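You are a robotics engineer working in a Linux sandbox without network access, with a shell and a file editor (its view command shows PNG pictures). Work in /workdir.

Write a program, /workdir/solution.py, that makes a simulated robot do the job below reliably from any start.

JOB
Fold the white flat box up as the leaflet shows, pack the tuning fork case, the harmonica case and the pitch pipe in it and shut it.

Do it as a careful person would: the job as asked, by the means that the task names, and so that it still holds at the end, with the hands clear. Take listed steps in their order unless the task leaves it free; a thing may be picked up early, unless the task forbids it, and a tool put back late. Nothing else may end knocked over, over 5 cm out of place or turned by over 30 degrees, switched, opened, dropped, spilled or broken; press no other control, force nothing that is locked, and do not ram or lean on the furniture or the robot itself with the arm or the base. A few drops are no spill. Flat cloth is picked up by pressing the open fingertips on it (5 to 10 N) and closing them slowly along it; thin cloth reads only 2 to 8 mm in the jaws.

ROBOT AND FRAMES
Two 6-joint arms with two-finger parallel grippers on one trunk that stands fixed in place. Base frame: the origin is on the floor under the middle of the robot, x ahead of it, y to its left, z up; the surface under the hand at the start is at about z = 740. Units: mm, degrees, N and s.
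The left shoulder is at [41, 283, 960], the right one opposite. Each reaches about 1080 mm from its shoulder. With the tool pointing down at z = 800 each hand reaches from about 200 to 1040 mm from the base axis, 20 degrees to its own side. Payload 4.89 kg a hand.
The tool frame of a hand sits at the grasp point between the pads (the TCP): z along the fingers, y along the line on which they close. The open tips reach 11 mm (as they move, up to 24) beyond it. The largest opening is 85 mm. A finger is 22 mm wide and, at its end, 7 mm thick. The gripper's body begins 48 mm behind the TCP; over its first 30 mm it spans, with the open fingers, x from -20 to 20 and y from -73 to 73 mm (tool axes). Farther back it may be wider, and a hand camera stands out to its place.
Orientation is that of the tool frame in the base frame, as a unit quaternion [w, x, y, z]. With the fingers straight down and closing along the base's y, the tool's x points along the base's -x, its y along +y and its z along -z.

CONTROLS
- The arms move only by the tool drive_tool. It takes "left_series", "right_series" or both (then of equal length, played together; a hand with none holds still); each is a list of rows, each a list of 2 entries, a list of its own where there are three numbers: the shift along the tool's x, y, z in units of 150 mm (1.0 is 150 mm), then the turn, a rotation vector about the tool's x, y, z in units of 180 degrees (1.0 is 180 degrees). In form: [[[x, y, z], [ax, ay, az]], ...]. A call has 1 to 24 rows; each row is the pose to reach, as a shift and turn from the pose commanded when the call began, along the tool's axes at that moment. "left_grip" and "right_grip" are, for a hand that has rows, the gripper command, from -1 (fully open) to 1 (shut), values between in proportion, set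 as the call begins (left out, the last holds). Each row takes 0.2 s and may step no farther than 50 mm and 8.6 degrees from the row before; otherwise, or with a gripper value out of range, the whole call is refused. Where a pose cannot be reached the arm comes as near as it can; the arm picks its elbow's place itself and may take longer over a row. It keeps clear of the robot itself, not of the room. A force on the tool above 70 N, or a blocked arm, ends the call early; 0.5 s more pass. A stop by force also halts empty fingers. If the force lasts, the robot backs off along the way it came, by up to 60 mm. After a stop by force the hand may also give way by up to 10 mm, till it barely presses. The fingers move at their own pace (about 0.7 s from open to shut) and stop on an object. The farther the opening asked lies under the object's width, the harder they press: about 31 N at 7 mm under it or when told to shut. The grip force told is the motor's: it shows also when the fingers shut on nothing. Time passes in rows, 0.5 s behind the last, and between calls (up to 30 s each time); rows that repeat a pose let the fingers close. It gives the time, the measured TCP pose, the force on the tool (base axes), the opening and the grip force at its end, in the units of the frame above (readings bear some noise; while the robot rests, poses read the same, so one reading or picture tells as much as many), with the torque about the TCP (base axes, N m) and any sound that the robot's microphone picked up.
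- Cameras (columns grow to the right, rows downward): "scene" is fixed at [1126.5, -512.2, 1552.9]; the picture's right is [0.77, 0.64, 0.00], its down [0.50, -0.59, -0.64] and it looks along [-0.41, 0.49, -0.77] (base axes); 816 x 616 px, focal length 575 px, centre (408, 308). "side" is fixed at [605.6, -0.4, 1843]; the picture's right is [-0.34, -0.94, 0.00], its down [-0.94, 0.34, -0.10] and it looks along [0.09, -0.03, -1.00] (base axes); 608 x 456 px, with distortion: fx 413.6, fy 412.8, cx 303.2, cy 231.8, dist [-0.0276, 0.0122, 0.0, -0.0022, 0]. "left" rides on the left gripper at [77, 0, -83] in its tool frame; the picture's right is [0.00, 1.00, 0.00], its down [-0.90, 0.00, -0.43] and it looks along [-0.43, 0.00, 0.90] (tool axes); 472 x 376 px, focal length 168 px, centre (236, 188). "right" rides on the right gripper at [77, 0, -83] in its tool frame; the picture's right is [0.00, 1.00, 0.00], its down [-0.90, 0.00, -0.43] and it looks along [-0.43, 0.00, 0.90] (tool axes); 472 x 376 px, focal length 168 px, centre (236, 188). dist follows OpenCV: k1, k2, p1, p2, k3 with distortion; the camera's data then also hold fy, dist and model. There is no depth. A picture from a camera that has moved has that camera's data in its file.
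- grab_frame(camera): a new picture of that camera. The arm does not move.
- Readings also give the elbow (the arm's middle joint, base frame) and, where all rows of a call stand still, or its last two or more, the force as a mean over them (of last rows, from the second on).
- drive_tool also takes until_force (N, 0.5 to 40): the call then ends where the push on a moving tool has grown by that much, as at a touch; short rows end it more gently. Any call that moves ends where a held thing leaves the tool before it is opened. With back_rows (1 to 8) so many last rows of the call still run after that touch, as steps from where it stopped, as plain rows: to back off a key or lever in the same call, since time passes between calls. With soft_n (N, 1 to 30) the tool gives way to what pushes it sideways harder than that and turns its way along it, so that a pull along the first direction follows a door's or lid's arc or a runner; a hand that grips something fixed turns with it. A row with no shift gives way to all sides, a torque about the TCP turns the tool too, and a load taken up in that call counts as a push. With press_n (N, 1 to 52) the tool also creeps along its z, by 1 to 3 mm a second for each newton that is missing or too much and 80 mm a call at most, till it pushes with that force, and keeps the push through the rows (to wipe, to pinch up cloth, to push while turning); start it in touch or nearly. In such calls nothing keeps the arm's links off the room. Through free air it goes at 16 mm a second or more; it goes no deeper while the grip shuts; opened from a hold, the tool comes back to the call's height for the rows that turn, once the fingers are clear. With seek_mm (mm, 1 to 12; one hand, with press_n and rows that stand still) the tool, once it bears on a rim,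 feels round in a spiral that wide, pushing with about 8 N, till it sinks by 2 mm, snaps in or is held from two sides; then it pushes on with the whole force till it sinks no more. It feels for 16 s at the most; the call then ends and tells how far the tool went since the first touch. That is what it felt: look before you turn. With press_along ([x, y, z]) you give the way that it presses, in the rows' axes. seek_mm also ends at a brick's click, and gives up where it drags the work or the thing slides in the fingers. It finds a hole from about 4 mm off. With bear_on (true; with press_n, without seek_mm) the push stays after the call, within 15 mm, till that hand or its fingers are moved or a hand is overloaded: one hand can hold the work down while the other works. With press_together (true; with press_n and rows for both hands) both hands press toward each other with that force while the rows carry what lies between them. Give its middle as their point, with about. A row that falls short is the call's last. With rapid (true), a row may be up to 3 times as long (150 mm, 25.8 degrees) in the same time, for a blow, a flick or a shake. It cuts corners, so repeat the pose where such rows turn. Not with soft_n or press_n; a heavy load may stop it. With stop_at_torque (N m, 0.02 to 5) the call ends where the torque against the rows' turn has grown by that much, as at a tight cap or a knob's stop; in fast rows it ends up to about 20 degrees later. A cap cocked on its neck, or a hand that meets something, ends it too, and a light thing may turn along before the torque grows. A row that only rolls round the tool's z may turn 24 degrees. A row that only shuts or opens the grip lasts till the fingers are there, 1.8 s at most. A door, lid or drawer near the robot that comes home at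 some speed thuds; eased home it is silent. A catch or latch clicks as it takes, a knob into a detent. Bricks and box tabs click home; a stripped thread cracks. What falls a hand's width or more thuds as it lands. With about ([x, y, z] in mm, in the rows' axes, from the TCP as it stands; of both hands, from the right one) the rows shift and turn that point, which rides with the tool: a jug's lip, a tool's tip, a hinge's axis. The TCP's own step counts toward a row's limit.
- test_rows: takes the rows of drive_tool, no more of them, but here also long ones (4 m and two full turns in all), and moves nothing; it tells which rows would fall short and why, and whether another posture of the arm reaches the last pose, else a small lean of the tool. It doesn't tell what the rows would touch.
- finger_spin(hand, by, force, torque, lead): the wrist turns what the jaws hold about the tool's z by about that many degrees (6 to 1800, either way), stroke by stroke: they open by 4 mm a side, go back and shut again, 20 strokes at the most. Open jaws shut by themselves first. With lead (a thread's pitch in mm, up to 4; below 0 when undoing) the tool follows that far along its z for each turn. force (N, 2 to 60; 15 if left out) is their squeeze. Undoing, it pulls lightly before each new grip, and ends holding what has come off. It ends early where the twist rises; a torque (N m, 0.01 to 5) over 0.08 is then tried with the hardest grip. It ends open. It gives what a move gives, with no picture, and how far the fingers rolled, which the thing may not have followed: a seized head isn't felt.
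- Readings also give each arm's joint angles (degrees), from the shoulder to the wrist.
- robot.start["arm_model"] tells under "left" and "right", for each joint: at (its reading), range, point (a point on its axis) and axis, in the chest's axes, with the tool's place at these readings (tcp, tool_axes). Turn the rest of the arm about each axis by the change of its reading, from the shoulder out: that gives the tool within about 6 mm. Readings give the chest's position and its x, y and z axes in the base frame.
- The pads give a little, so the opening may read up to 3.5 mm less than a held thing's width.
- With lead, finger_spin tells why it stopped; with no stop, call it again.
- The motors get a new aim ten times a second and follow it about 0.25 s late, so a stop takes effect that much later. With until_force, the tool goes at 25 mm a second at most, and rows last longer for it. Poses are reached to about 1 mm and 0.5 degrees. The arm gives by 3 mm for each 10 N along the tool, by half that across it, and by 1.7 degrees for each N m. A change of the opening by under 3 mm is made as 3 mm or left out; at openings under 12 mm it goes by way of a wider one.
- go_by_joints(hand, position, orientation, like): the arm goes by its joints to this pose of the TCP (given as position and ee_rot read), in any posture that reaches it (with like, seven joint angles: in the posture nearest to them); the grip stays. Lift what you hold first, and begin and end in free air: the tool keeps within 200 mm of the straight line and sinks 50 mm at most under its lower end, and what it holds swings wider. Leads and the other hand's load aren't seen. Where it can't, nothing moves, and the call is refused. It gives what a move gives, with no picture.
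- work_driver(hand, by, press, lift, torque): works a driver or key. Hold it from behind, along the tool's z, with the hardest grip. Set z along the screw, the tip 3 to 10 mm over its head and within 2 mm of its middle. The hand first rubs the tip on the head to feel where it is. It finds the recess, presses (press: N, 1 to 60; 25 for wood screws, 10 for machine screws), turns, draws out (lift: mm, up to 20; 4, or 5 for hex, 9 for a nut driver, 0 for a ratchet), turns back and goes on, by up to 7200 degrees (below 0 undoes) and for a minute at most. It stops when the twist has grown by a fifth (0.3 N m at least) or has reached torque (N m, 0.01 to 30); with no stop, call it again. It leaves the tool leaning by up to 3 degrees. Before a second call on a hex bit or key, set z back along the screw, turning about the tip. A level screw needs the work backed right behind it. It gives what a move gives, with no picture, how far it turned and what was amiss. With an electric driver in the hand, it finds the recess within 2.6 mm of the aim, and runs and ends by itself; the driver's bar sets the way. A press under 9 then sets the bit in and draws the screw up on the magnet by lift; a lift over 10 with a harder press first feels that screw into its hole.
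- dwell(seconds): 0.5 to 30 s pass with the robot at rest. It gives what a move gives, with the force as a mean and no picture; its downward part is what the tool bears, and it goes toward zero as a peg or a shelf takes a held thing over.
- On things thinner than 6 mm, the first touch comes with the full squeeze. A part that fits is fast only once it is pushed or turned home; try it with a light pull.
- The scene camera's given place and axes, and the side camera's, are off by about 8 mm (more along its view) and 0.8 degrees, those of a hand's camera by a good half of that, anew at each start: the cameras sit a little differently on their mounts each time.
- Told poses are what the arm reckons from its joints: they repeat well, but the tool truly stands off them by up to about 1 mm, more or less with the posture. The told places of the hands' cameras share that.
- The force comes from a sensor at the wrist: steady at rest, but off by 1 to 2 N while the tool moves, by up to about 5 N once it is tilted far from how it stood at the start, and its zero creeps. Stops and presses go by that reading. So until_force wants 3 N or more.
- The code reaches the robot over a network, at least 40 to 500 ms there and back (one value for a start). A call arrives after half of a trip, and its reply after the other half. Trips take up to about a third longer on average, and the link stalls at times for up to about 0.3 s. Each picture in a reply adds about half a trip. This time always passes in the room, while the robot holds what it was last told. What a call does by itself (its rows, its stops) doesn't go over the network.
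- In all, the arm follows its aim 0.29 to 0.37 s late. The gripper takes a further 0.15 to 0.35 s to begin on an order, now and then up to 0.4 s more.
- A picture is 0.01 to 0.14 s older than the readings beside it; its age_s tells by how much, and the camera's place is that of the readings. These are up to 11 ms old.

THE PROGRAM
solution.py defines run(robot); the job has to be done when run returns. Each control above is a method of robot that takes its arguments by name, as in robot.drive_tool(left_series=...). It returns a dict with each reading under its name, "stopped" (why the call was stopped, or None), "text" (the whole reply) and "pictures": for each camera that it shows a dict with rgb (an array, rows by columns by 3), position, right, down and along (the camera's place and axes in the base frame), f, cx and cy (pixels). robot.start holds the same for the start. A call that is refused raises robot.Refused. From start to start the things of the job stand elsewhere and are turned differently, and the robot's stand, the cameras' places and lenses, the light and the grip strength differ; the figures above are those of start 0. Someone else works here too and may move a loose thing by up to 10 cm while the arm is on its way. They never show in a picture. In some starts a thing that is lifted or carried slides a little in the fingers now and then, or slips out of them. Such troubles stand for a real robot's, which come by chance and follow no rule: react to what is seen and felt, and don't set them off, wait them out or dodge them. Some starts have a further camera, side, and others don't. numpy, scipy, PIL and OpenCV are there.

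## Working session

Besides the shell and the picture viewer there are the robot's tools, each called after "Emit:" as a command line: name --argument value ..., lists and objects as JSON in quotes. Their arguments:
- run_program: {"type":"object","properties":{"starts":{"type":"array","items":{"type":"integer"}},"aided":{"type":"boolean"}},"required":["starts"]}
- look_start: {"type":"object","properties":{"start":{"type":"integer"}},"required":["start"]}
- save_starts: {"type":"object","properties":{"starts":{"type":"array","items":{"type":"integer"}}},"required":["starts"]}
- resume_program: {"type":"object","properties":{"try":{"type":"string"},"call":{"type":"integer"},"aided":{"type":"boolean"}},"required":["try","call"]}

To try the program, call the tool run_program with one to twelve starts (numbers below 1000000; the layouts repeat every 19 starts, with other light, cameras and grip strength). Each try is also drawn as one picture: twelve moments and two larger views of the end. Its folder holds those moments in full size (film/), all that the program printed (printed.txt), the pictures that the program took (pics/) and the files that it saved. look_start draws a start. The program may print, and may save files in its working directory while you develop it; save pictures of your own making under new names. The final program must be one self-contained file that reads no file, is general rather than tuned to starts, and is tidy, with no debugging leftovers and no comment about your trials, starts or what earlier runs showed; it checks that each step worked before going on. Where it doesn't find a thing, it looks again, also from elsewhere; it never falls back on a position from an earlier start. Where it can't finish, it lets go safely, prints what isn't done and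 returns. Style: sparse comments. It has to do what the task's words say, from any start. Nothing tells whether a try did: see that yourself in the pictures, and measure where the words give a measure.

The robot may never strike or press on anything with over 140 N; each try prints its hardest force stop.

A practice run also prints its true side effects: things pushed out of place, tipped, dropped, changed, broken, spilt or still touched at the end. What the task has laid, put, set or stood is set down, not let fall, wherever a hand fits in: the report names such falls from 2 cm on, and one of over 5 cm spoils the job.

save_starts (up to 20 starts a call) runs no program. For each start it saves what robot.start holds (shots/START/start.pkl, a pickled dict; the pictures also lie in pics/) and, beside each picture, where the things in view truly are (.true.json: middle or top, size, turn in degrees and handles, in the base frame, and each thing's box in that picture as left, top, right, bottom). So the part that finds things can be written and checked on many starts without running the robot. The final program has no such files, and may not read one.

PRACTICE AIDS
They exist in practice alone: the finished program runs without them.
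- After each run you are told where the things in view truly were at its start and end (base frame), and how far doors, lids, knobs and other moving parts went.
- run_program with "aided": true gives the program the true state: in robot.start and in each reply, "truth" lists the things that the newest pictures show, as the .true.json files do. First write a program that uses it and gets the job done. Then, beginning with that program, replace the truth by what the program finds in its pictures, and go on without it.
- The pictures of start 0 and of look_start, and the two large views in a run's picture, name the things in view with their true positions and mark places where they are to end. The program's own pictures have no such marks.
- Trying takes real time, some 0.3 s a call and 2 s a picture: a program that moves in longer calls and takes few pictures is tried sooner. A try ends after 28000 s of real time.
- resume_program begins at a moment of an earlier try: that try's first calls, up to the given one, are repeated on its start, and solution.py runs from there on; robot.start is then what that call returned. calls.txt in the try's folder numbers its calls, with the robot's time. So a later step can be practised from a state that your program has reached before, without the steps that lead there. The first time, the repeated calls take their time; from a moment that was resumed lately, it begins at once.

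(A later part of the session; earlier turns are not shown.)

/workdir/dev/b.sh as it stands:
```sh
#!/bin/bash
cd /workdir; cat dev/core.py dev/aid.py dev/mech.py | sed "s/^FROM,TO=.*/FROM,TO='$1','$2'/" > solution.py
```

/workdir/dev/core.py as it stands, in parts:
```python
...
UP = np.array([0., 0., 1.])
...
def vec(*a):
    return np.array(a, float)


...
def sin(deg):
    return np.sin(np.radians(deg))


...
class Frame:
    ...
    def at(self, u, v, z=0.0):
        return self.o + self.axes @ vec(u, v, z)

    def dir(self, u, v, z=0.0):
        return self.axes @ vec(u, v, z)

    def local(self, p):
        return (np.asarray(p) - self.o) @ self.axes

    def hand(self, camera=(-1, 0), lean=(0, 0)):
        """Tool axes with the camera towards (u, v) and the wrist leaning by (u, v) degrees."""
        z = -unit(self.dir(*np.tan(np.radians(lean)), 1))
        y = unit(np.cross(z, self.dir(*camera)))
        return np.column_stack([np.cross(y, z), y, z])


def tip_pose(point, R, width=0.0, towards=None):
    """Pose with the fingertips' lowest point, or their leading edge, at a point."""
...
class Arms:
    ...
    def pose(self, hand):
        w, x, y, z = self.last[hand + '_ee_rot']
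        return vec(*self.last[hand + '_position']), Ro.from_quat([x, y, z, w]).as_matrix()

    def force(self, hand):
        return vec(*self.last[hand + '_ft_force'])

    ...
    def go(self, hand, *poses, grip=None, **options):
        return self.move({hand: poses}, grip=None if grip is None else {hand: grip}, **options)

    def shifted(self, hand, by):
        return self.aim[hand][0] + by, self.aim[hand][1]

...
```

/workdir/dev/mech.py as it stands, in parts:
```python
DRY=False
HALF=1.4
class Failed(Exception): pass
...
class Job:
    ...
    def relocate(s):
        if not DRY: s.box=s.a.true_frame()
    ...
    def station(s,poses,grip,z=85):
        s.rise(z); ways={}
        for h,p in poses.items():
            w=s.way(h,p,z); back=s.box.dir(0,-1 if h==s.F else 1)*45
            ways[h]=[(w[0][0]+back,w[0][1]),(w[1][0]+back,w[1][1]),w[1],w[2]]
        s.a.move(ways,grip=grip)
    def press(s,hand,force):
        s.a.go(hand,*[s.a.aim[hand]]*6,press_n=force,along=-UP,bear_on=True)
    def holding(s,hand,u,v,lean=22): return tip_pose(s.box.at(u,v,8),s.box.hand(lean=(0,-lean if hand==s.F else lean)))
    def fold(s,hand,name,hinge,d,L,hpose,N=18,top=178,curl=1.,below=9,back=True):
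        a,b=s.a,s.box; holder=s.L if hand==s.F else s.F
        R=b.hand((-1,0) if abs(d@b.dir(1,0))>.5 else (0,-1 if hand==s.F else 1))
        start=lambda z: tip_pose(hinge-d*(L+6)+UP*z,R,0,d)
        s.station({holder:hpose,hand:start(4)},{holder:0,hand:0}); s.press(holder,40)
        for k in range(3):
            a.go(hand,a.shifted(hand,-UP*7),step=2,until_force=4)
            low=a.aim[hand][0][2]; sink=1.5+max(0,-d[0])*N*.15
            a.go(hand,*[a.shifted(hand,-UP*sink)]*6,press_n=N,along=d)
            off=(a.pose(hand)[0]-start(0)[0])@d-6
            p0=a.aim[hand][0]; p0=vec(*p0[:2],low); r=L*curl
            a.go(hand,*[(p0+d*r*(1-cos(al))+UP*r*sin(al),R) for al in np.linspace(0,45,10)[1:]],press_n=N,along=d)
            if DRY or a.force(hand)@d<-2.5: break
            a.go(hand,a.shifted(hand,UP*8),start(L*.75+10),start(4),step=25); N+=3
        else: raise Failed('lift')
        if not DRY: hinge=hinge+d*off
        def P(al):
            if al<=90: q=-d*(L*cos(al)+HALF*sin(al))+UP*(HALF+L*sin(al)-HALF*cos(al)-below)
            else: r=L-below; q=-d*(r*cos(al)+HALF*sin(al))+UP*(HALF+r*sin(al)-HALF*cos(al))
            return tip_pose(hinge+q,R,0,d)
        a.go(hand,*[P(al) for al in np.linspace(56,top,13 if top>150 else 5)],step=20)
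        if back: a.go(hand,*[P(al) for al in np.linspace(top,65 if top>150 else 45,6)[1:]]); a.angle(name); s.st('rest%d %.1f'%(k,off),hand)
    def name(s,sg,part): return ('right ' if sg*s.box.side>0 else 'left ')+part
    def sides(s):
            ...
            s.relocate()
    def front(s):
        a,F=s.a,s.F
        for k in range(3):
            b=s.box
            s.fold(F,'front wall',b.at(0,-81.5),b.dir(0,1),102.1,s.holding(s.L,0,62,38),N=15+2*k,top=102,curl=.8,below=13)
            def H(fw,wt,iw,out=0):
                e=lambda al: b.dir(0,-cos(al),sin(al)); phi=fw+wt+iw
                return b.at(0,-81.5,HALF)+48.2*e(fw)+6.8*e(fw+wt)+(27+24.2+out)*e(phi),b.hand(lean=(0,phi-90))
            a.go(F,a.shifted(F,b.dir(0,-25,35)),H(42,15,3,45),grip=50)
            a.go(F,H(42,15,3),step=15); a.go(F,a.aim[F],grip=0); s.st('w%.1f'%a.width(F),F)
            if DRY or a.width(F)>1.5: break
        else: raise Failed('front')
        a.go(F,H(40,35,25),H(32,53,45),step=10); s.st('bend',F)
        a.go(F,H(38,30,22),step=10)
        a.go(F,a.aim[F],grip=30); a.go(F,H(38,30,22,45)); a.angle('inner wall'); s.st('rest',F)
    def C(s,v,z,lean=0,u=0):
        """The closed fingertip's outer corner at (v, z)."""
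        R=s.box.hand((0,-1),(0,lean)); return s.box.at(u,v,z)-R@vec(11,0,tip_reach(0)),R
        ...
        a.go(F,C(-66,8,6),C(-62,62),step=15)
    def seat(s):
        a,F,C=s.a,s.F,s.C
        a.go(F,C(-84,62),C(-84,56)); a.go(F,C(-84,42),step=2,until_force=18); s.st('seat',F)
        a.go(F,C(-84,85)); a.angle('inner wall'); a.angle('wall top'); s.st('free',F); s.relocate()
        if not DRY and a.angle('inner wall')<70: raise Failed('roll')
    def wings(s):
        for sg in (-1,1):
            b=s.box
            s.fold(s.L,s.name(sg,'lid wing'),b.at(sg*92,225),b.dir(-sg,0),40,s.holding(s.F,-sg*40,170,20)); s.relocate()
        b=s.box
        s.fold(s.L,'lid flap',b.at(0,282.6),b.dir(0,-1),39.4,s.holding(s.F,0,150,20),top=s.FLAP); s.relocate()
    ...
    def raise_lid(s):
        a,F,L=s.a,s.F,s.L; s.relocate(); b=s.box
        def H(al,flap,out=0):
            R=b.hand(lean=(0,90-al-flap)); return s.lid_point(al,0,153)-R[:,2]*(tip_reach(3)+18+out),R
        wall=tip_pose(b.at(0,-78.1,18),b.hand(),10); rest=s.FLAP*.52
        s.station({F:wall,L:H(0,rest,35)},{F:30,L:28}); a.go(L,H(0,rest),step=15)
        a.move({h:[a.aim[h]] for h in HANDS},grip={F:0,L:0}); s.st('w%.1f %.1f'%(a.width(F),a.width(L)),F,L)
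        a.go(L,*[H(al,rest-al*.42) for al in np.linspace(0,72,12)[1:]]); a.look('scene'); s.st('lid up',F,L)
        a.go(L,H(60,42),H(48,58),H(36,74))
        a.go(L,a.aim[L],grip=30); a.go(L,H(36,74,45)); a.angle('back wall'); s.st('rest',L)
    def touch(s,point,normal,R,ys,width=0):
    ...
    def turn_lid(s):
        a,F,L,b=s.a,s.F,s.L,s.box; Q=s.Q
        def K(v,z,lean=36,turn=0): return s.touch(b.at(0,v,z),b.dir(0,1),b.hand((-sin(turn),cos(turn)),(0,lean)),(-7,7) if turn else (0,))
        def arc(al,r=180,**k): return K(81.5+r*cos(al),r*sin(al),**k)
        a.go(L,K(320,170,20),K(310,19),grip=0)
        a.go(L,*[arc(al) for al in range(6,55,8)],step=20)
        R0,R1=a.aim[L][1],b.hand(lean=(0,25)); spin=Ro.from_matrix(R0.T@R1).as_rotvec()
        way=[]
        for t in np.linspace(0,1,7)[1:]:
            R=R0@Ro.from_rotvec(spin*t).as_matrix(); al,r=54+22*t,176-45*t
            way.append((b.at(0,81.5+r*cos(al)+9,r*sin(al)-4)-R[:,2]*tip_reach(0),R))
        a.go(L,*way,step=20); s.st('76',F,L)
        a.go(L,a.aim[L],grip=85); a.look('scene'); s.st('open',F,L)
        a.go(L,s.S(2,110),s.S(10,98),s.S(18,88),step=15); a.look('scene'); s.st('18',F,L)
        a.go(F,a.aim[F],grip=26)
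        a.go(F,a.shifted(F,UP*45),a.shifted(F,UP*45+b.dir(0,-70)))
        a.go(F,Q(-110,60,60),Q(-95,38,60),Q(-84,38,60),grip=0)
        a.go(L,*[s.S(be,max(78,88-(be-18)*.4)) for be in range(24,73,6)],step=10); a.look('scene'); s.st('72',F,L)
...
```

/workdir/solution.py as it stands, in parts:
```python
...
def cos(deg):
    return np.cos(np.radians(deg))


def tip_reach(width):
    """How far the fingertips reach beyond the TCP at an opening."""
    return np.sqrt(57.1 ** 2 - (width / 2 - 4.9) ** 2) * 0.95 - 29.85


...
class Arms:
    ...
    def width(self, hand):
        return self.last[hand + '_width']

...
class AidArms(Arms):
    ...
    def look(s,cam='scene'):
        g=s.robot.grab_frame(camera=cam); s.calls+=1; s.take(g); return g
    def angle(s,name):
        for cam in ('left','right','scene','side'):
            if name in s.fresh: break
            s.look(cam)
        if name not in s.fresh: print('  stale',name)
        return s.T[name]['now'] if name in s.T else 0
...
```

```bash
cd /workdir; for r in 2 15 11; do echo "### $r"; grep -v "^==" runs/026_start$r/printed.txt | sed -n '2,/^w.*lbe[~=]9.*llw/p' | cut -c1-190 | sed 's/ \+/ /g'; done
```

```text
### 2
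dragged #3 t8 l[ -1.2 -45.3 27.5] F[ 5.2 -1.2 13.8] r[ 20.2 234.6 27.6] F[ 6.4 1.4 16.9] | d[10. -0.6] -0.4
rest0 5.2 #12 t29 l[-123.3 -25.9 55.5] F[-0. -0.3 0.2] | rbe=-38 rfe=-37 rs=83 d[ 5.5 -0.5] -0.5
rest0 2.8 #20 t50 l[121.8 -25.4 51.2] F[-0.6 0. 0.3] | lbe=-37 lfe=-37 ls=82 rbe=-37 rfe=-37 rs=83 d[-2.2 -0.6] 0.4
ear #25 t62 l[-80.4 -43.2 42.8] F[-0.6 0.3 0. ] | lbe=-37 lfe=-37 ls=82 rbe=-37 rfe=145 rs=88 d[ 0.8 -0. ] -0.2
ear #29 t73 l[ 80.7 -43.2 42.8] F[ 1.2 -0. 1.1] | lbe=-37 lfe=145 ls=91 rbe=-37 rfe=77 rs=81 d[ 0.9 -0. ] 0.1
w9.3 #35 t88 r[-94.3 44.1 43.8] F[1.9 0.4 0. ] | lbe=-37 lfe=77 ls=82 rbe=172 rfe=77 rs=89 d[-0.1 0.2] -0.0
w9.6 #40 t100 r[93.9 43.3 43.1] F[-1.9 -1.8 0.4] | lbe=172 lfe=77 ls=90 rbe=92 rfe=77 rs=79 d[0.5 0.2] -0.1
rest1 1.5 #54 t131 l[ -0.3 -165.1 84.7] F[-0.4 0.2 0.8] | fw=36 iw=1 lfe=77 ls=77 rfe=77 rs=77 wt=19 d[0.9 0.7] 0.2
w3.2 #57 t138 l[ 0.8 -147.1 83.9] F[ 0.2 -1. 1. ] | fw=40 iw=1 lfe=77 ls=77 rfe=77 rs=77 wt=19 d[0.9 0.7] 0.2
bend #58 t141 l[ 0.7 -88. 73.8] F[3.8 3. 1.3] | fw=31 iw=15 lfe=77 ls=77 rfe=77 rs=77 wt=81 d[0.9 0.3] 0.2
rest #61 t145 l[ -0.4 -123. 133.5] F[-0.4 -0.2 -0.2] | fw=36 iw=3 lfe=77 ls=77 rfe=77 rs=77 wt=40 d[0.9 0.3] 0.2
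over #63 t154 l[ 0.6 -41.8 75.8] F[-1.1 -4.4 8. ] | fw=91 iw=11 lfe=106 ls=88 rfe=106 rs=88 wt=79 d[ 1.1 -0. ] 0.3
ease #64 t157 l[ -0.1 -81.1 97. ] F[-0.4 -0.6 1.6] | fw=63 iw=8 lfe=85 ls=83 rfe=85 rs=84 wt=71 d[ 1.3 -0. ] 0.5
over #65 t160 l[ 0.1 -41.4 73.1] F[ 0.1 -1.9 4. ] | fw=91 iw=10 lfe=96 ls=89 rfe=95 rs=89 wt=85 d[ 1.3 -0. ] 0.5
down #66 t161 l[ -0.1 -37.3 66.7] F[-0.2 -1.5 4.8] | fw=91 iw=12 lfe=92 ls=90 rfe=94 rs=90 wt=94 d[ 1.3 -0. ] 0.5
in #67 t163 l[ 0.5 -37.9 57. ] F[-1.5 0.5 6.7] | fw=91 iw=25 lfe=92 ls=90 rfe=93 rs=91 wt=98 d[ 1.3 -0. ] 0.5
tuck #70 t170 l[ -0.7 -61.1 28.8] F[-0.8 15.2 1.6] | fw=90 iw=109 lfe=90 ls=90 rfe=90 rs=90 wt=70 d[ 1.2 -1.3] 0.5
seat #73 t176 l[ 0.6 -72.5 77. ] F[-1.5 0.2 3.1] | fw=90 iw=109 lfe=90 ls=90 rfe=90 rs=90 wt=70 d[ 1.2 -1.3] 0.5
free #74 t177 l[ -1. -73.9 110. ] F[-0.3 -0.3 -0.2] | fw=90 iw=109 lfe=90 ls=90 rfe=90 rs=90 wt=70 d[ 1.2 -1.3] 0.5
rest0 2.7 #82 t198 r[-117.9 225.2 52. ] F[ 0.4 0.2 -0.3] | lbe=92 rbe=92 rlw=90 d[1.8 1.9] 0.2
rest0 2.5 #90 t217 r[117.2 224.3 50.2] F[-0.8 0.5 0.3] | lbe=92 llw=91 rbe=92 rlw=90 d[-0.6 -0. ] -0.4
rest0 0.5 #98 t236 r[ -1. 321.2 43.4] F[-0.1 0.1 -0.4] | lbe=92 llw=90 lf=63 rbe=92 rlw=90 d[0. 0.] 0.0
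got30.1 #105 t249 l[ 127.2 -274.3 28.8] F[-0.9 -0.2 1.5] | lbe~92 llw=90 lf=63 rbe~92 rlw=90 d[0. 0.] 0.0
got33.9 #114 t268 r[277.2 523.1 28.6] F[-0.3 0.9 0.3] | lbe=92 llw=90 lf=63 rbe=92 rlw~90 d[-0.1 -0.1] -0.0
got54.1 #124 t290 r[ 19.6 479.1 24.9] F[-0.4 0.8 -0.1] | lbe~92 llw=90 lf=63 rbe~92 rlw=90 d[0. 0.] 0.0
{'tuning fork case': array([-15.2, 51.3, 13. ]), 'harmonica case': array([-30. , -24.7, 15. ]), 'pitch pipe': array([55. , 2.5, 12. ])}
 ! #133 ['stopped in row 1 (left hand): the held thing left the tool; the commanded pose is now the measured one']
w42.9 2.9 #133 t311 l[ 0.1 -77.9 45.5] F[-0.7 -2.2 4.2] r[ 0.4 302.3 39.7] F[ 0.4 1.5 -0.1] | lbe~92 llw=90 lid=1 lf=64 rbe~92 rlw=90 d[3. 4.] -0.2
### 15
dragged #3 t8 r[ 0.3 -44. 27. ] F[ 6.7 -0.3 17.5] l[ 19.1 235.3 27.5] F[ 2.1 1.9 14.4] | d[20. 0.6] 4.3
rest0 4.6 #12 t28 r[-125.1 -25. 55.1] F[-0.2 0. 0.1] | lbe=-37 lfe=-37 ls=82 d[ 5.2 -0.3] 0.5
rest1 3.2 #24 t58 r[120.5 -25.6 50.6] F[-0. -0.1 -0.3] | lbe=-37 lfe=-37 ls=82 rbe=-36 rfe=-36 rs=82 d[-1.5 -1.1] -0.8
ear #29 t71 r[-80.2 -43.3 43.2] F[-0.9 0.5 1.2] | lbe=-37 lfe=144 ls=90 rbe=-36 rfe=-36 rs=82 d[-0. 0.2] -0.0
ear #33 t81 r[ 79.5 -43.4 42.8] F[0.9 0.2 1. ] | lbe=-37 lfe=76 ls=82 rbe=-36 rfe=144 rs=91 d[0.4 0.2] -0.1
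w9.7 #39 t96 l[-93.5 42.7 43.6] F[ 4.7 -2.5 -0.1] | lbe=172 lfe=76 ls=89 rbe=-36 rfe=76 rs=82 d[0. 1.] 0.0
w9.2 #44 t109 l[94.1 43.3 42.8] F[-2.8 0.8 -0.3] | lbe=94 lfe=76 ls=78 rbe=172 rfe=76 rs=90 d[0.4 0.9] 0.1
rest1 1.1 #58 t141 r[ -0.4 -164.4 83.7] F[-0.3 0. 0.5] | fw=3 iw=-1 lfe=75 ls=78 rfe=76 rs=80 wt=4 d[ 2.3 -0.2] -0.3
w0.0 #61 t148 r[ 0.1 -147. 83.2] F[-0.3 -0.1 -0.7] | fw=3 iw=-1 lfe=75 ls=78 rfe=76 rs=80 wt=4 d[ 2.3 -0.2] -0.3
rest0 1.8 #69 t169 r[ 0.1 -164. 83.6] F[-0.3 0.1 0.4] | fw=45 iw=1 lfe=76 ls=76 rfe=76 rs=76 wt=7 d[2.4 0.1] -0.3
w3.1 #72 t176 r[ 0. -146.9 83.5] F[-0.2 2.4 -0.8] | fw=43 iw=6 lfe=76 ls=76 rfe=76 rs=76 wt=10 d[ 2.7 -0.2] -0.6
bend #73 t179 r[ 0.8 -90.8 75.6] F[ 0.2 -0.1 5.5] | fw=37 iw=71 lfe=76 ls=76 rfe=76 rs=76 wt=21 d[ 2.7 -0.2] -0.6
rest #76 t183 r[ 0.3 -121.8 134.3] F[-0.1 -0.1 0.2] | fw=41 iw=35 lfe=76 ls=76 rfe=76 rs=76 wt=8 d[ 2.7 -0.2] -0.6
over #78 t192 r[ 1.6 -44.2 81.1] F[ 0.2 -10.5 19. ] | fw=92 iw=72 lfe=100 ls=78 rfe=100 rs=78 wt=15 d[ 3. -0.2] -0.6
ease #79 t195 r[ -0.5 -80.6 96.9] F[0.4 0.2 2.3] | fw=63 iw=70 lfe=83 ls=79 rfe=83 rs=79 wt=16 d[ 3. -0.2] -0.6
over #80 t198 r[ 0.7 -41.9 75.8] F[-0.8 -3.2 9.4] | fw=92 iw=80 lfe=107 ls=82 rfe=107 rs=82 wt=19 d[ 3. -0.2] -0.6
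down #81 t199 r[ 0.7 -39.8 74.7] F[-2.3 -6.2 20.7] | fw=92 iw=80 lfe=107 ls=83 rfe=107 rs=83 wt=20 d[ 3. -0.2] -0.6
ease #82 t202 r[ -0.7 -80.5 96.4] F[-0.9 0.6 2.5] | fw=56 iw=78 lfe=83 ls=83 rfe=82 rs=82 wt=15 d[ 3. -0.2] -0.6
over #83 t205 r[ -0.2 -41.1 73. ] F[-0.7 -0.8 4. ] | fw=91 iw=89 lfe=91 ls=83 rfe=91 rs=83 wt=17 d[ 3. -0.2] -0.6
down #84 t206 r[ -0.1 -37.8 66. ] F[-0.4 -0.2 4.6] | fw=91 iw=97 lfe=92 ls=83 rfe=92 rs=83 wt=18 d[ 3. -0.2] -0.6
in #85 t207 r[ 0.4 -37.7 57.6] F[-1. 1.3 7.8] | fw=91 iw=109 lfe=91 ls=83 rfe=91 rs=83 wt=19 d[ 3. -0.2] -0.6
tuck #88 t214 r[ -1.5 -56.1 27.1] F[-0.4 27.5 0.8] | fw=90 iw=126 lfe=90 ls=87 rfe=90 rs=87 wt=36 d[ 3. -6.] -1.1
seat #91 t220 r[ -0.3 -72.8 66.5] F[-0.6 0. 0.8] | fw=51 iw=71 lfe=81 ls=83 rfe=81 rs=82 wt=17 d[ 3.1 -5.2] -1.1
free #92 t221 r[ 0.5 -72.8 109.5] F[-0.4 0.2 0.2] | fw=51 iw=71 lfe=81 ls=83 rfe=81 rs=82 wt=17 d[ 3.1 -5.2] -1.1
rest0 1.4 #100 t243 l[-119.3 225. 52.1] F[ 0.1 -0.4 -0.8] | lbe=94 llw=90 rbe=92 d[1.2 4. ] -0.1
rest0 1.2 #108 t263 l[118.2 224.7 49.5] F[-0.7 -0.3 -1.1] | lbe=94 llw=89 rbe=92 rlw=90 d[-1. -0.7] 0.1
rest0 0.8 #116 t283 l[ -0.1 321.2 42.5] F[-0.6 -0.5 -0.7] | lbe=94 llw=89 lf=58 rbe=92 rlw=90 d[-0.2 -0.4] -0.2
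got30.0 #123 t296 l[ 6.9 416.4 28. ] F[-0.9 -0.4 -0.9] | lbe~94 llw=89 lf=58 rbe~92 rlw=90 d[0. 0.] 0.0
got34.0 #132 t315 r[ -0.4 -249.5 28.4] F[0.1 0.2 1. ] | lbe~94 llw=89 lf=58 rbe~92 rlw=90 d[ 0.1 -0.1] 0.0
got53.1 #141 t333 r[ 169.6 -330.1 25.1] F[-0.1 0.1 1.1] | lbe~94 llw=89 lf=58 rbe~92 rlw=90 d[0. 0.] 0.0
{'tuning fork case': array([-14.5, 52.4, 13. ]), 'harmonica case': array([-31.4, -26.8, 15. ]), 'pitch pipe': array([52.1, 2.1, 12. ])}
w0.0 0.0 #150 t352 r[ 0.1 -78.1 42.5] F[ 0.1 -0. 3.2] l[ 0.6 303.5 37.7] F[ 0.3 -0.2 0.1] | lbe~94 llw=89 lf=33 rbe~92 rlw=90 d[0.4 0.9] -0.5
### 11
dragged #3 t8 r[ 0.9 -44.6 27.4] F[ 7.9 0.1 17.4] l[ 19.2 236. 27.2] F[ 4.5 1.6 13.8] | d[12.8 1.4] 2.3
rest0 5.4 #12 t28 r[-123.2 -25.9 57.9] F[ 0.3 -0.7 0.2] | lbe=-38 lfe=-38 ls=83 d[ 5.2 -0.2] 0.5
rest0 2.4 #20 t46 r[121.3 -25.2 51.7] F[ 1. -0.5 0.1] | lbe=-38 lfe=-38 ls=83 rbe=-36 rfe=-36 rs=82 d[-2.2 0.1] -0.4
w9.3 #33 t80 l[-94.3 43.7 43.5] F[2.4 0.5 1.3] | lbe=172 lfe=59 ls=89 rbe=-36 rfe=58 rs=82 d[ 0. -0.] -0.0
w9.6 #38 t91 l[94. 42.8 43.2] F[-0.9 -0.2 2.5] | lbe=92 lfe=59 ls=79 rbe=172 rfe=58 rs=90 d[ 1. -0.1] -0.2
rest0 1.0 #48 t113 r[ 0.8 -164.4 83.5] F[ 0.1 -0.2 0.5] | fw=36 iw=1 lfe=60 ls=68 rfe=59 rs=68 wt=19 d[ 0.8 -0.1] -0.3
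w3.1 #51 t120 r[ -0.6 -146.4 83.9] F[ 1.4 -1.2 0.2] | fw=41 iw=1 lfe=64 ls=68 rfe=63 rs=67 wt=19 d[ 1.4 -0.1] -0.2
bend #52 t123 r[ 0.1 -88.9 74.5] F[-0.4 2. 2.1] | fw=31 iw=17 lfe=68 ls=69 rfe=68 rs=68 wt=78 d[ 1.4 -0.1] -0.2
rest #55 t128 r[ -0.1 -122.1 133.4] F[ 0.5 -0.5 -0.5] | fw=35 iw=5 lfe=60 ls=68 rfe=59 rs=68 wt=38 d[ 1.3 -0.5] -0.2
over #57 t137 r[ 0.6 -42.9 75.6] F[ 0.1 -6. 10.1] | fw=91 iw=13 lfe=107 ls=87 rfe=106 rs=87 wt=77 d[ 1.8 -0.5] -0.3
ease #58 t139 r[ -0.2 -80.9 97.1] F[0.1 0.3 2.9] | fw=61 iw=10 lfe=85 ls=84 rfe=84 rs=82 wt=72 d[ 1.8 -0.5] -0.3
over #59 t142 r[ -0.1 -41.8 73.8] F[ 0.2 -2.9 5.1] | fw=91 iw=11 lfe=95 ls=88 rfe=96 rs=88 wt=83 d[ 1.8 -0.5] -0.3
down #60 t143 r[ 0.4 -37.9 67.4] F[ 0.3 -1.7 4.2] | fw=90 iw=14 lfe=94 ls=90 rfe=90 rs=89 wt=92 d[ 1.8 -0.5] -0.3
in #61 t145 r[ 0.4 -38. 57.5] F[-0.6 0.3 7.2] | fw=91 iw=24 lfe=92 ls=90 rfe=90 rs=90 wt=98 d[ 1.8 -0.5] -0.3
tuck #64 t152 r[ -0.8 -61.3 29.1] F[ 0.5 13.2 1.8] | fw=90 iw=109 lfe=90 ls=90 rfe=90 rs=90 wt=70 d[ 1.7 -1.8] -0.3
seat #67 t157 r[ -0.2 -73. 77.1] F[-0.4 -0.9 2.6] | fw=90 iw=109 lfe=90 ls=90 rfe=90 rs=90 wt=70 d[ 1.9 -1.8] -0.4
free #68 t158 r[ -0.2 -72.6 108.8] F[ 0.7 -0.7 -0.9] | fw=90 iw=109 lfe=90 ls=90 rfe=90 rs=90 wt=70 d[ 1.9 -1.8] -0.4
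rest0 1.4 #76 t180 l[-120.3 225. 51.7] F[0.4 0.1 0.4] | lbe=92 llw=89 rbe=92 d[1.4 2.1] -0.3
rest0 2.8 #84 t200 l[117.5 225.6 49.9] F[-0.7 -0.5 0.7] | lbe=92 llw=89 rbe=92 rlw=90 d[-0.9 0. ] 0.4
rest0 0.4 #92 t220 l[ 1.2 321.6 42.6] F[-0.3 0. 1. ] | lbe=92 llw=89 lf=57 rbe=92 rlw=90 d[ 0.6 -0. ] 0.2
got30.1 #99 t232 l[ 13.4 406.7 29. ] F[-0.6 0.1 1.2] | lbe~92 llw=89 lf=57 rbe~92 rlw=90 d[-0.1 -0. ] -0.0
got34.1 #108 t250 r[ 33.4 -318.1 28.2] F[0.3 0.2 0.7] | lbe~92 llw=89 lf=57 rbe~92 rlw=90 d[0. 0.] 0.0
got53.9 #117 t268 r[ 220.9 -299.5 26.1] F[-0.4 -1.6 -0.2] | lbe~92 llw=89 lf=57 rbe~92 rlw=90 d[0. 0.] 0.0
{'tuning fork case': array([-13.8, 51.7, 13. ]), 'harmonica case': array([-28.7, -24.9, 15. ]), 'pitch pipe': array([54., 2., 12.])}
w0.0 0.0 #126 t286 r[ -0.4 -78.4 42.2] F[ 0.2 -0.1 1. ] l[ -0.5 304.1 37.6] F[-1.3 -3.2 1.6] | lbe~92 llw=89 lf=32 rbe~92 rlw=90 d[-0.8 -0.3] 0.5
```

```bash
cd /workdir; cat runs/026_start13/calls.txt | head -22; cat runs/026_start9/calls.txt | head -8; head -12 runs/026_start12/printed.txt | cut -c1-200
```

```text
1 3.0 s drive_tool
2 4.9 s drive_tool
3 9.5 s drive_tool
4 10.6 s drive_tool
5 11.7 s drive_tool
6 14.5 s drive_tool
7 16.4 s drive_tool
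8 18.9 s drive_tool
9 20.8 s drive_tool
10 23.4 s drive_tool
11 25.1 s drive_tool
12 26.7 s drive_tool
13 28.6 s drive_tool
14 31.1 s drive_tool
15 33.1 s drive_tool
16 34.6 s drive_tool
17 36.6 s drive_tool
18 39.1 s drive_tool
19 41.0 s drive_tool
20 41.1 s grab_frame
1 3.1 s drive_tool
2 5.0 s drive_tool
3 10.5 s drive_tool
4 11.4 s drive_tool
5 12.5 s drive_tool
6 13.5 s drive_tool
7 16.0 s drive_tool
8 17.9 s drive_tool
0 125
== drag 0
dragged   #3 t7 l[ -1.2 -44.3  27.8] F[ 6.6 -2.6 13.4] r[ 15.  234.9  27.4] F[-5.6  0.7 10.1] |  d[ 8.8 -0.9] -7.7
== sides 4
rest0 4.8 #12 t26 l[-123.9  -26.    56.8] F[0.7 0.1 0.5] | rbe=-37 rfe=-37 rs=82 d[ 4.6 -0.5] -0.2
rest1 2.8 #24 t53 l[122.3 -24.9  51.8] F[-0.2  0.3  0.1] | lbe=-36 lfe=-36 ls=82 rbe=-37 rfe=-36 rs=82 d[-2.2 -1.1] 0.5
== ears 24
w9.2      #37 t85 r[-93.7  43.2  42.7] F[ 3.5 -0.9  0.2] | lbe=-36 lfe=58 ls=82 rbe=172 rfe=58 rs=89 d[-0.2 -0.1] -0.1
w9.5      #42 t98 r[94.5 43.1 43.2] F[-1.9 -0.8  0. ] | lbe=172 lfe=58 ls=89 rbe=93 rfe=58 rs=79 d[ 0.8 -0.2] -0.1
== front 44
rest0 1.6 #52 t120 l[  -0.4 -164.    84.1] F[0.8 0.3 0.8] | fw=4 iw=-2 lfe=58 ls=78 rfe=58 rs=78 wt=6 d[ 0.9 -0.2] 0.1
w0.0      #55 t126 l[   0.2 -146.5   83.4] F[ 0.8  1.  -0.4] | fw=4 iw=-2 lfe=58 ls=78 rfe=58 rs=78 wt=6 d[ 1.1 -0.4] 0.2
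```

```bash
cd /workdir; sed -n 44,48p runs/026_start15/calls.txt; grep "^==" runs/026_start15/printed.txt | head -5; cat dev/core.py dev/aid.py dev/mech.py > solution.py; cat >> solution.py <<'E'
def run(robot):
    j=Job(robot); a,b,F,L=j.a,j.box,j.F,j.L; d=b.dir(0,1); R=b.hand((0,-1)); hinge=b.at(0,-81.5)
    start=lambda z,back=0: tip_pose(hinge-d*(108+back)+UP*z,R,0,d)
    def edge():
        f,w,i=[a.T[n]['now'] for n in ('front wall','wall top','inner wall')]
        return '%s(%.1f %.1f %.1f) h%.1f'%('' if 'inner wall' in a.fresh else '~',f,w,i,48.2*sin(f)+6.8*sin(f+w)+47.1*sin(f+w+i))
    def st(t): 
        p=b.local(a.pose(F)[0]); return '%s v%.1f z%.1f F%s %s |'%(t,p[1]+11+183.6,p[2]-24.1,(a.force(F)@b.axes)[1:],edge())
    j.station({L:j.holding(L,0,62,38),F:start(4)},{L:0,F:0}); j.press(L,40)
    for N,sink,rows in ((15,1.5,(7,14)),(15,1.5,(14,)),(15,3.5,(7,14)),(22,1.5,(7,14)),(10,1.5,(7,14)),(15,1.5,(2,4)),(15,.3,(7,14)),(22,3.5,(14,))):
        out=[str((N,sink,rows)),edge()]
        a.go(F,a.shifted(F,-UP*7),step=2,until_force=4); low=a.aim[F][0][2]; out.append(st('touch'))
        a.go(F,*[a.shifted(F,-UP*sink)]*6,press_n=N,along=d); out.append(st('press'))
        p0=vec(*a.aim[F][0][:2],low)
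        a.go(F,*[(p0+UP*h+d*h*h/164,R) for h in rows],press_n=N,along=d); out.append(st('lift'))
        a.go(F,a.aim[F],press_n=N,along=d); out.append(st('hold'))
        print(*out)
        a.go(F,a.shifted(F,-d*14),start(40,8),start(40,-30),start(8,-30),step=25); a.go(F,start(0,-30),step=2,until_force=5)
        a.go(F,start(20,-30),start(20),start(4),step=25)
E
```

```text
44 109.0 s drive_tool
45 110.4 s drive_tool
46 111.9 s drive_tool
47 113.2 s drive_tool
48 118.3 s drive_tool
== drag 0
== sides 4
== ears 24
== front 46
== roll 76
```

Emit:
resume_program --try "026_start15" --call 46 --aided true

```text
start 15: the program ran to its end; ended at 219 s after 59 calls; force stops 0; side effects: music carton is still touched; picture: runs/027_start15/film.png
truly, at the start (base frame, mm): white flat box middle [747.0, -39.0, 741.0], turned 12.0 degrees; tuning fork case middle [679.0, 365.0, 750.0], turned 150.0 degrees; white flat box inside top [747.0, -38.0, 743.0], turned 12.0 degrees; harmonica case middle [703.0, -301.0, 752.0], turned -176.0 degrees; pitch pipe middle [877.0, -372.0, 749.0], turned -166.0 degrees; white flat box left front ear middle [652.0, -170.0, 741.0], turned to -0.0 degrees (shut 90.0, open 0.0); white flat box left lid wing middle [595.0, 142.0, 741.0], turned to 0.0 degrees (shut 90.0, open 0.0); white flat box left back ear middle [607.0, 38.0, 741.0], turned to 0.0 degrees (shut 90.0, open 0.0); white flat box lid middle [704.0, 162.0, 741.0], turned to 0.0 degrees (shut 90.0, open 0.0); white flat box left side middle [629.0, -65.0, 741.0], turned to 0.0 degrees (shut 90.0, open 0.0); white flat box inner wall middle [781.0, -196.0, 741.0], turned to 0.0 degrees (shut 90.0, open 0.0); white flat box lid flap middle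 [684.0, 256.0, 741.0], turned to 0.0 degrees (shut 90.0, open 0.0); white flat box wall top middle [775.0, -170.0, 741.0], turned to -0.0 degrees (shut 90.0, open 0.0); white flat box back wall middle [725.0, 64.0, 741.0], turned to -0.0 degrees (shut 90.0, open 0.0); white flat box front wall middle [769.0, -143.0, 741.0], turned to -0.0 degrees (shut 90.0, open 0.0); white flat box right lid wing middle [811.0, 188.0, 741.0], turned to 0.0 degrees (shut 90.0, open 0.0)
truly, at the end (base frame, mm): white flat box middle [692.0, -48.0, 741.0], turned 4.0 degrees; tuning fork case middle [679.0, 365.0, 750.0], turned 150.0 degrees; white flat box inside top [691.0, -47.0, 743.0], turned 4.0 degrees; harmonica case middle [703.0, -301.0, 752.0], turned -176.0 degrees; pitch pipe middle [877.0, -372.0, 749.0], turned -166.0 degrees; white flat box back wall middle [685.0, 57.0, 742.0], turned to 0.0 degrees (shut 90.0, open 0.0); white flat box inner wall middle [702.0, -208.0, 742.0], turned to 0.0 degrees (shut 90.0, open 0.0); white flat box wall top middle [700.0, -181.0, 742.0], turned to -0.0 degrees (shut 90.0, open 0.0); white flat box left back ear middle [612.0, 23.0, 770.0], turned to 93.9 degrees (shut 90.0, open 0.0); white flat box right back ear middle [760.0, 33.0, 770.0], turned to 92.7 degrees (shut 90.0, open 0.0); white flat box front wall middle [699.0, -154.0, 742.0], turned to -0.0 degrees (shut 90.0, open 0.0); white flat box left side middle [590.0, -55.0, 765.0], turned to 78.4 degrees (shut 90.0, open 0.0); white flat box right side middle [792.0, -42.0, 765.0], turned to 79.9 degrees (shut 90.0, open 0.0); white flat box lid middle [678.0, 157.0, 742.0], turned to -0.0 degrees (shut 90.0, open 0.0); white flat box left front ear middle [624.0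, -139.0, 771.0], turned to 75.4 degrees (shut 90.0, open 0.0); white flat box right front ear middle [770.0, -129.0, 770.0], turned to 75.6 degrees (shut 90.0, open 0.0)
truly, parts that move: white flat box left front ear turns from 90 (shut) to 0 (open) degrees: -0 at the start, -75.5 to 144.4 on the way, 75.4 at the end; white flat box left lid wing turns from 90 (shut) to 0 (open) degrees: 0 at the start, 0 to 0.1 on the way, 0.1 at the end; white flat box left back ear turns from 90 (shut) to 0 (open) degrees: 0 at the start, -75.5 to 172 on the way, 93.9 at the end; white flat box lid turns from 90 (shut) to 0 (open) degrees: 0 at the start, 0 to 0 on the way, -0 at the end; white flat box left side turns from 90 (shut) to 0 (open) degrees: 0 at the start, 0 to 160.8 on the way, 78.4 at the end; white flat box inner wall turns from 90 (shut) to 0 (open) degrees: 0 at the start, 0 to 8.5 on the way, 0 at the end; white flat box lid flap turns from 90 (shut) to 0 (open) degrees: 0 at the start, 0 to 0 on the way, 0 at the end; white flat box wall top turns from 90 (shut) to 0 (open) degrees: -0 at the start, -0 to 8.6 on the way, -0 at the end
(15, 1.5, (7, 14)) (0.0 -0.0 -0.0) h0.0 touch v-5.4 z-0.6 F[-0.5  1.9] (0.0 -0.0 -0.0) h0.0 | press v0.8 z-0.6 F[-15.2   4.3] (-0.0 -0.0 -0.0) h-0.0 | lift v2.3 z12.4 F[-13.    1.1] (3.4 4.2 3.7) h13.0 | hold v2.6 z12.5 F[-14.1   1.4] (3.4 4.3 3.8) h13.2 |
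(15, 1.5, (14,)) (-0.0 -0.0 0.0) h0.0 touch v-5.6 z-0.5 F[-0.  2.] (-0.0 -0.0 0.0) h0.0 | press v1.2 z-0.2 F[-15.4   4. ] (-0.0 -0.0 0.0) h0.0 | lift v2.5 z11.8 F[-12.5   1.4] (3.3 4.0 3.5) h12.5 | hold v2.9 z12.5 F[-14.    1.8] (3.2 4.4 4.0) h13.1 |
(15, 3.5, (7, 14)) (0.0 -0.0 -0.0) h0.0 touch v-6.0 z-0.5 F[-0.8  2.3] (0.0 -0.0 -0.0) h0.0 | press v1.1 z-0.5 F[-12.9   8.4] (0.0 -0.0 -0.0) h0.0 | lift v2.4 z11.8 F[-12.4   1.1] (3.5 3.7 3.2) h12.3 | hold v2.7 z11.9 F[-14.    1.8] (3.5 3.7 3.2) h12.3 |
(22, 1.5, (7, 14)) (0.0 -0.0 -0.0) h0.0 touch v-6.0 z-0.3 F[0.1 1.7] (0.0 -0.0 -0.0) h0.0 | press v1.8 z-0.5 F[-20.8   4.2] (0.0 -0.0 -0.0) h0.0 | lift v4.3 z13.9 F[-19.3   2.8] (0.9 7.6 7.4) h14.7 | hold v4.8 z14.2 F[-19.3   2.9] (0.0 8.6 8.5) h14.9 |
(10, 1.5, (7, 14)) (-0.0 -0.0 0.0) h0.0 touch v-5.9 z-0.6 F[-0.7  2. ] (-0.0 -0.0 0.0) h0.0 | press v1.6 z-0.4 F[-5.5  3.9] (-0.0 -0.0 0.0) h0.0 | lift v2.8 z11.5 F[-8.3  0.2] (4.2 2.8 2.3) h12.0 | hold v2.9 z11.7 F[-9.9  0.5] (4.3 2.8 2.3) h12.1 |
(15, 1.5, (2, 4)) (-0.0 0.0 -0.0) h0.0 touch v-6.1 z-0.6 F[-0.6  1.9] (-0.0 0.0 -0.0) h0.0 | press v1.8 z-0.4 F[-13.7   4.5] (-0.0 0.0 -0.0) h0.0 | lift v1.9 z2.3 F[-13.3   0.3] (1.3 0.2 0.0) h2.5 | hold v2.2 z2.8 F[-14.5   0.3] (1.4 0.4 0.2) h3.0 |
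(15, 0.3, (7, 14)) (-0.0 -0.0 -0.0) h-0.0 touch v-5.9 z-0.5 F[-0.9  2.1] (-0.0 -0.0 -0.0) h-0.0 | press v2.1 z-0.3 F[-14.8   2.3] (-0.0 -0.0 0.0) h0.0 | lift v3.4 z12.3 F[-13.    1.4] (3.3 4.2 3.7) h12.8 | hold v3.5 z13.0 F[-13.4   1.7] (3.3 4.7 4.3) h13.8 |
(22, 3.5, (14,)) (-0.0 -0.0 0.0) h0.0 touch v-6.1 z-0.3 F[0.4 1.6] (-0.0 -0.0 0.0) h0.0 | press v2.3 z-0.3 F[-19.9   8.9] (-0.0 -0.0 0.0) h0.0 | lift v3.9 z12.8 F[-18.9   2.7] (2.6 5.2 5.0) h13.5 | hold v4.3 z13.0 F[-18.7   2.7] (1.9 6.1 5.8) h13.8 |
```

```bash
cd /workdir; python3 - <<'E'
s=open('dev/mech.py').read()
def between(a,b,new):
    global s
    i=s.index(a); j=s.index(b,i); s=s[:i]+new+s[j:]
between("    def fold(s,","    def name(s,",'''    def fold(s,hand,name,hinge,d,L,hpose,N=11,top=178,curl=1.,below=9):
        a,b=s.a,s.box; holder=s.L if hand==s.F else s.F
        R=b.hand((-1,0) if abs(d@b.dir(1,0))>.5 else (0,-1 if hand==s.F else 1))
        start=lambda z: tip_pose(hinge-d*(L+6)+UP*z,R,0,d)
        s.station({holder:hpose,hand:start(4)},{holder:0,hand:0}); s.press(holder,35)
        a.go(hand,a.shifted(hand,-UP*7),step=2,until_force=4)
        low=a.aim[hand][0][2]; sink=.5+max(0,-d[0])*N*.15
        a.go(hand,*[a.shifted(hand,-UP*sink)]*6,*[a.shifted(hand,-UP*(sink+2))]*2,press_n=N,along=d); s.st('edge',hand)
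        off=(a.pose(hand)[0]-start(0)[0])@d-6
        p0=a.aim[hand][0]; p0=vec(*p0[:2],low); r=L*curl
        a.go(hand,*[(p0+d*r*(1-cos(al))+UP*r*sin(al),R) for al in np.linspace(0,48,int(r/4)+2)[1:]],press_n=N,along=d)
        if not DRY: hinge=hinge+d*off
        a.angle(name); s.st('lifted',hand)
        def P(al):
            if al<=90: q=-d*(L*cos(al)+HALF*sin(al))+UP*(HALF+L*sin(al)-HALF*cos(al)-below)
            else: r=L-below; q=-d*(r*cos(al)+HALF*sin(al))+UP*(HALF+r*sin(al)-HALF*cos(al))
            return tip_pose(hinge+q,R,0,d)
        a.go(hand,*[P(al) for al in np.linspace(58,top,13 if top>150 else 6)],P(top),P(top),step=20); s.st('top',hand)
        a.go(hand,*[P(al) for al in np.linspace(top,65 if top>150 else 40,6)[1:]]); a.angle(name); s.st('rest %.1f'%off,hand)
''')
between("    def front(s):","    def C(s,",'''    def front(s):
        a,F=s.a,s.F
        for k in range(3):
            b=s.box
            s.fold(F,'front wall',b.at(0,-81.5),b.dir(0,1),102.1,s.holding(s.L,0,62,38),N=10,top=98,curl=.8,below=16)
            def H(fw,wt,out=0):
                e=lambda al: b.dir(0,-cos(al),sin(al))
                return b.at(0,-81.5,HALF)+48.2*e(fw)+(3+24.2+out)*e(fw+wt),b.hand(lean=(0,fw+wt-90))
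            a.go(F,a.shifted(F,b.dir(0,-25,35)),H(42,10,70),grip=46)
            a.go(F,H(42,10),step=15); a.go(F,a.aim[F],grip=0); s.st('w%.1f'%a.width(F),F)
            if DRY or a.width(F)>1.5: break
        else: raise Failed('front')
        a.go(F,H(41,35),H(40,60),H(38,85),step=10); s.st('bend w%.1f'%a.width(F),F)
        a.go(F,H(40,62),H(42,42),step=10)
        a.go(F,a.aim[F],grip=26); a.go(F,H(42,42,70)); a.angle('inner wall'); s.st('rest',F)
''')
between("    def seat(s):","    def wings(s):",'''    def seat(s):
        a,F,C=s.a,s.F,s.C
        a.go(F,C(-84,62),C(-84,55))
        for f in (15,25,35,48):
            a.go(F,*[a.aim[F]]*6,press_n=f,along=-UP); s.st('seat',F)
            if DRY or 'click' in a.last['text']: break
        else: raise Failed('seat')
        a.go(F,C(-84,85)); a.angle('inner wall'); a.angle('wall top'); s.st('free',F); s.relocate()
''')
s=s.replace("(tip_reach(3)+18+out)","(tip_reach(3)+21+out)").replace("rest=s.FLAP*.52","rest=s.FLAP*.56-7")
s=s.replace("{F:30,L:28}); a.go(L,H(0,rest),step=15)","{F:30,L:42}); a.look(L); s.st('over',L); a.go(L,H(0,rest),step=15); a.look(L); s.st('round',L)")
s=s.replace("a.go(L,H(60,42),H(48,58),H(36,74))","a.go(L,H(60,42),H(48,55),H(38,66)); a.look('scene'); s.st('down',L)").replace("H(36,74,45)","H(38,66,45)")
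s=s.replace("al,r=54+22*t,176-45*t","al,r=54+14*t,178")
s=s.replace("a.go(L,*[arc(al) for al in range(6,55,8)],step=20)","a.go(L,*[arc(al) for al in range(6,55,8)],step=20); a.look('scene'); s.st('54',L)")
s=s.replace("a.go(L,*way,step=20); s.st('76',F,L)","a.go(L,*way,step=20); a.look('scene'); s.st('68',F,L)")
s=s.replace("a.go(L,a.aim[L],grip=85)","a.go(L,a.shifted(L,R1[:,2]*20),grip=85,step=4)")
open('dev/mech.py','w').write(s)
E
dev/b.sh drag shut; python3 dev/mock.py 2 15 11 | tail -40; dev/b.sh front shut; sed -i 's/j.EAR,j.FLAP={.*print(j.EAR,j.FLAP)/j.EAR,j.FLAP=1,115/' solution.py dev/mech.py; grep -n "j.EAR" solution.py
```

```text
start 2
 time 332 calls 189
start 15
 time 327 calls 184
start 11
 time 324 calls 178
400:    j=Job(robot); j.EAR,j.FLAP=1,115
```

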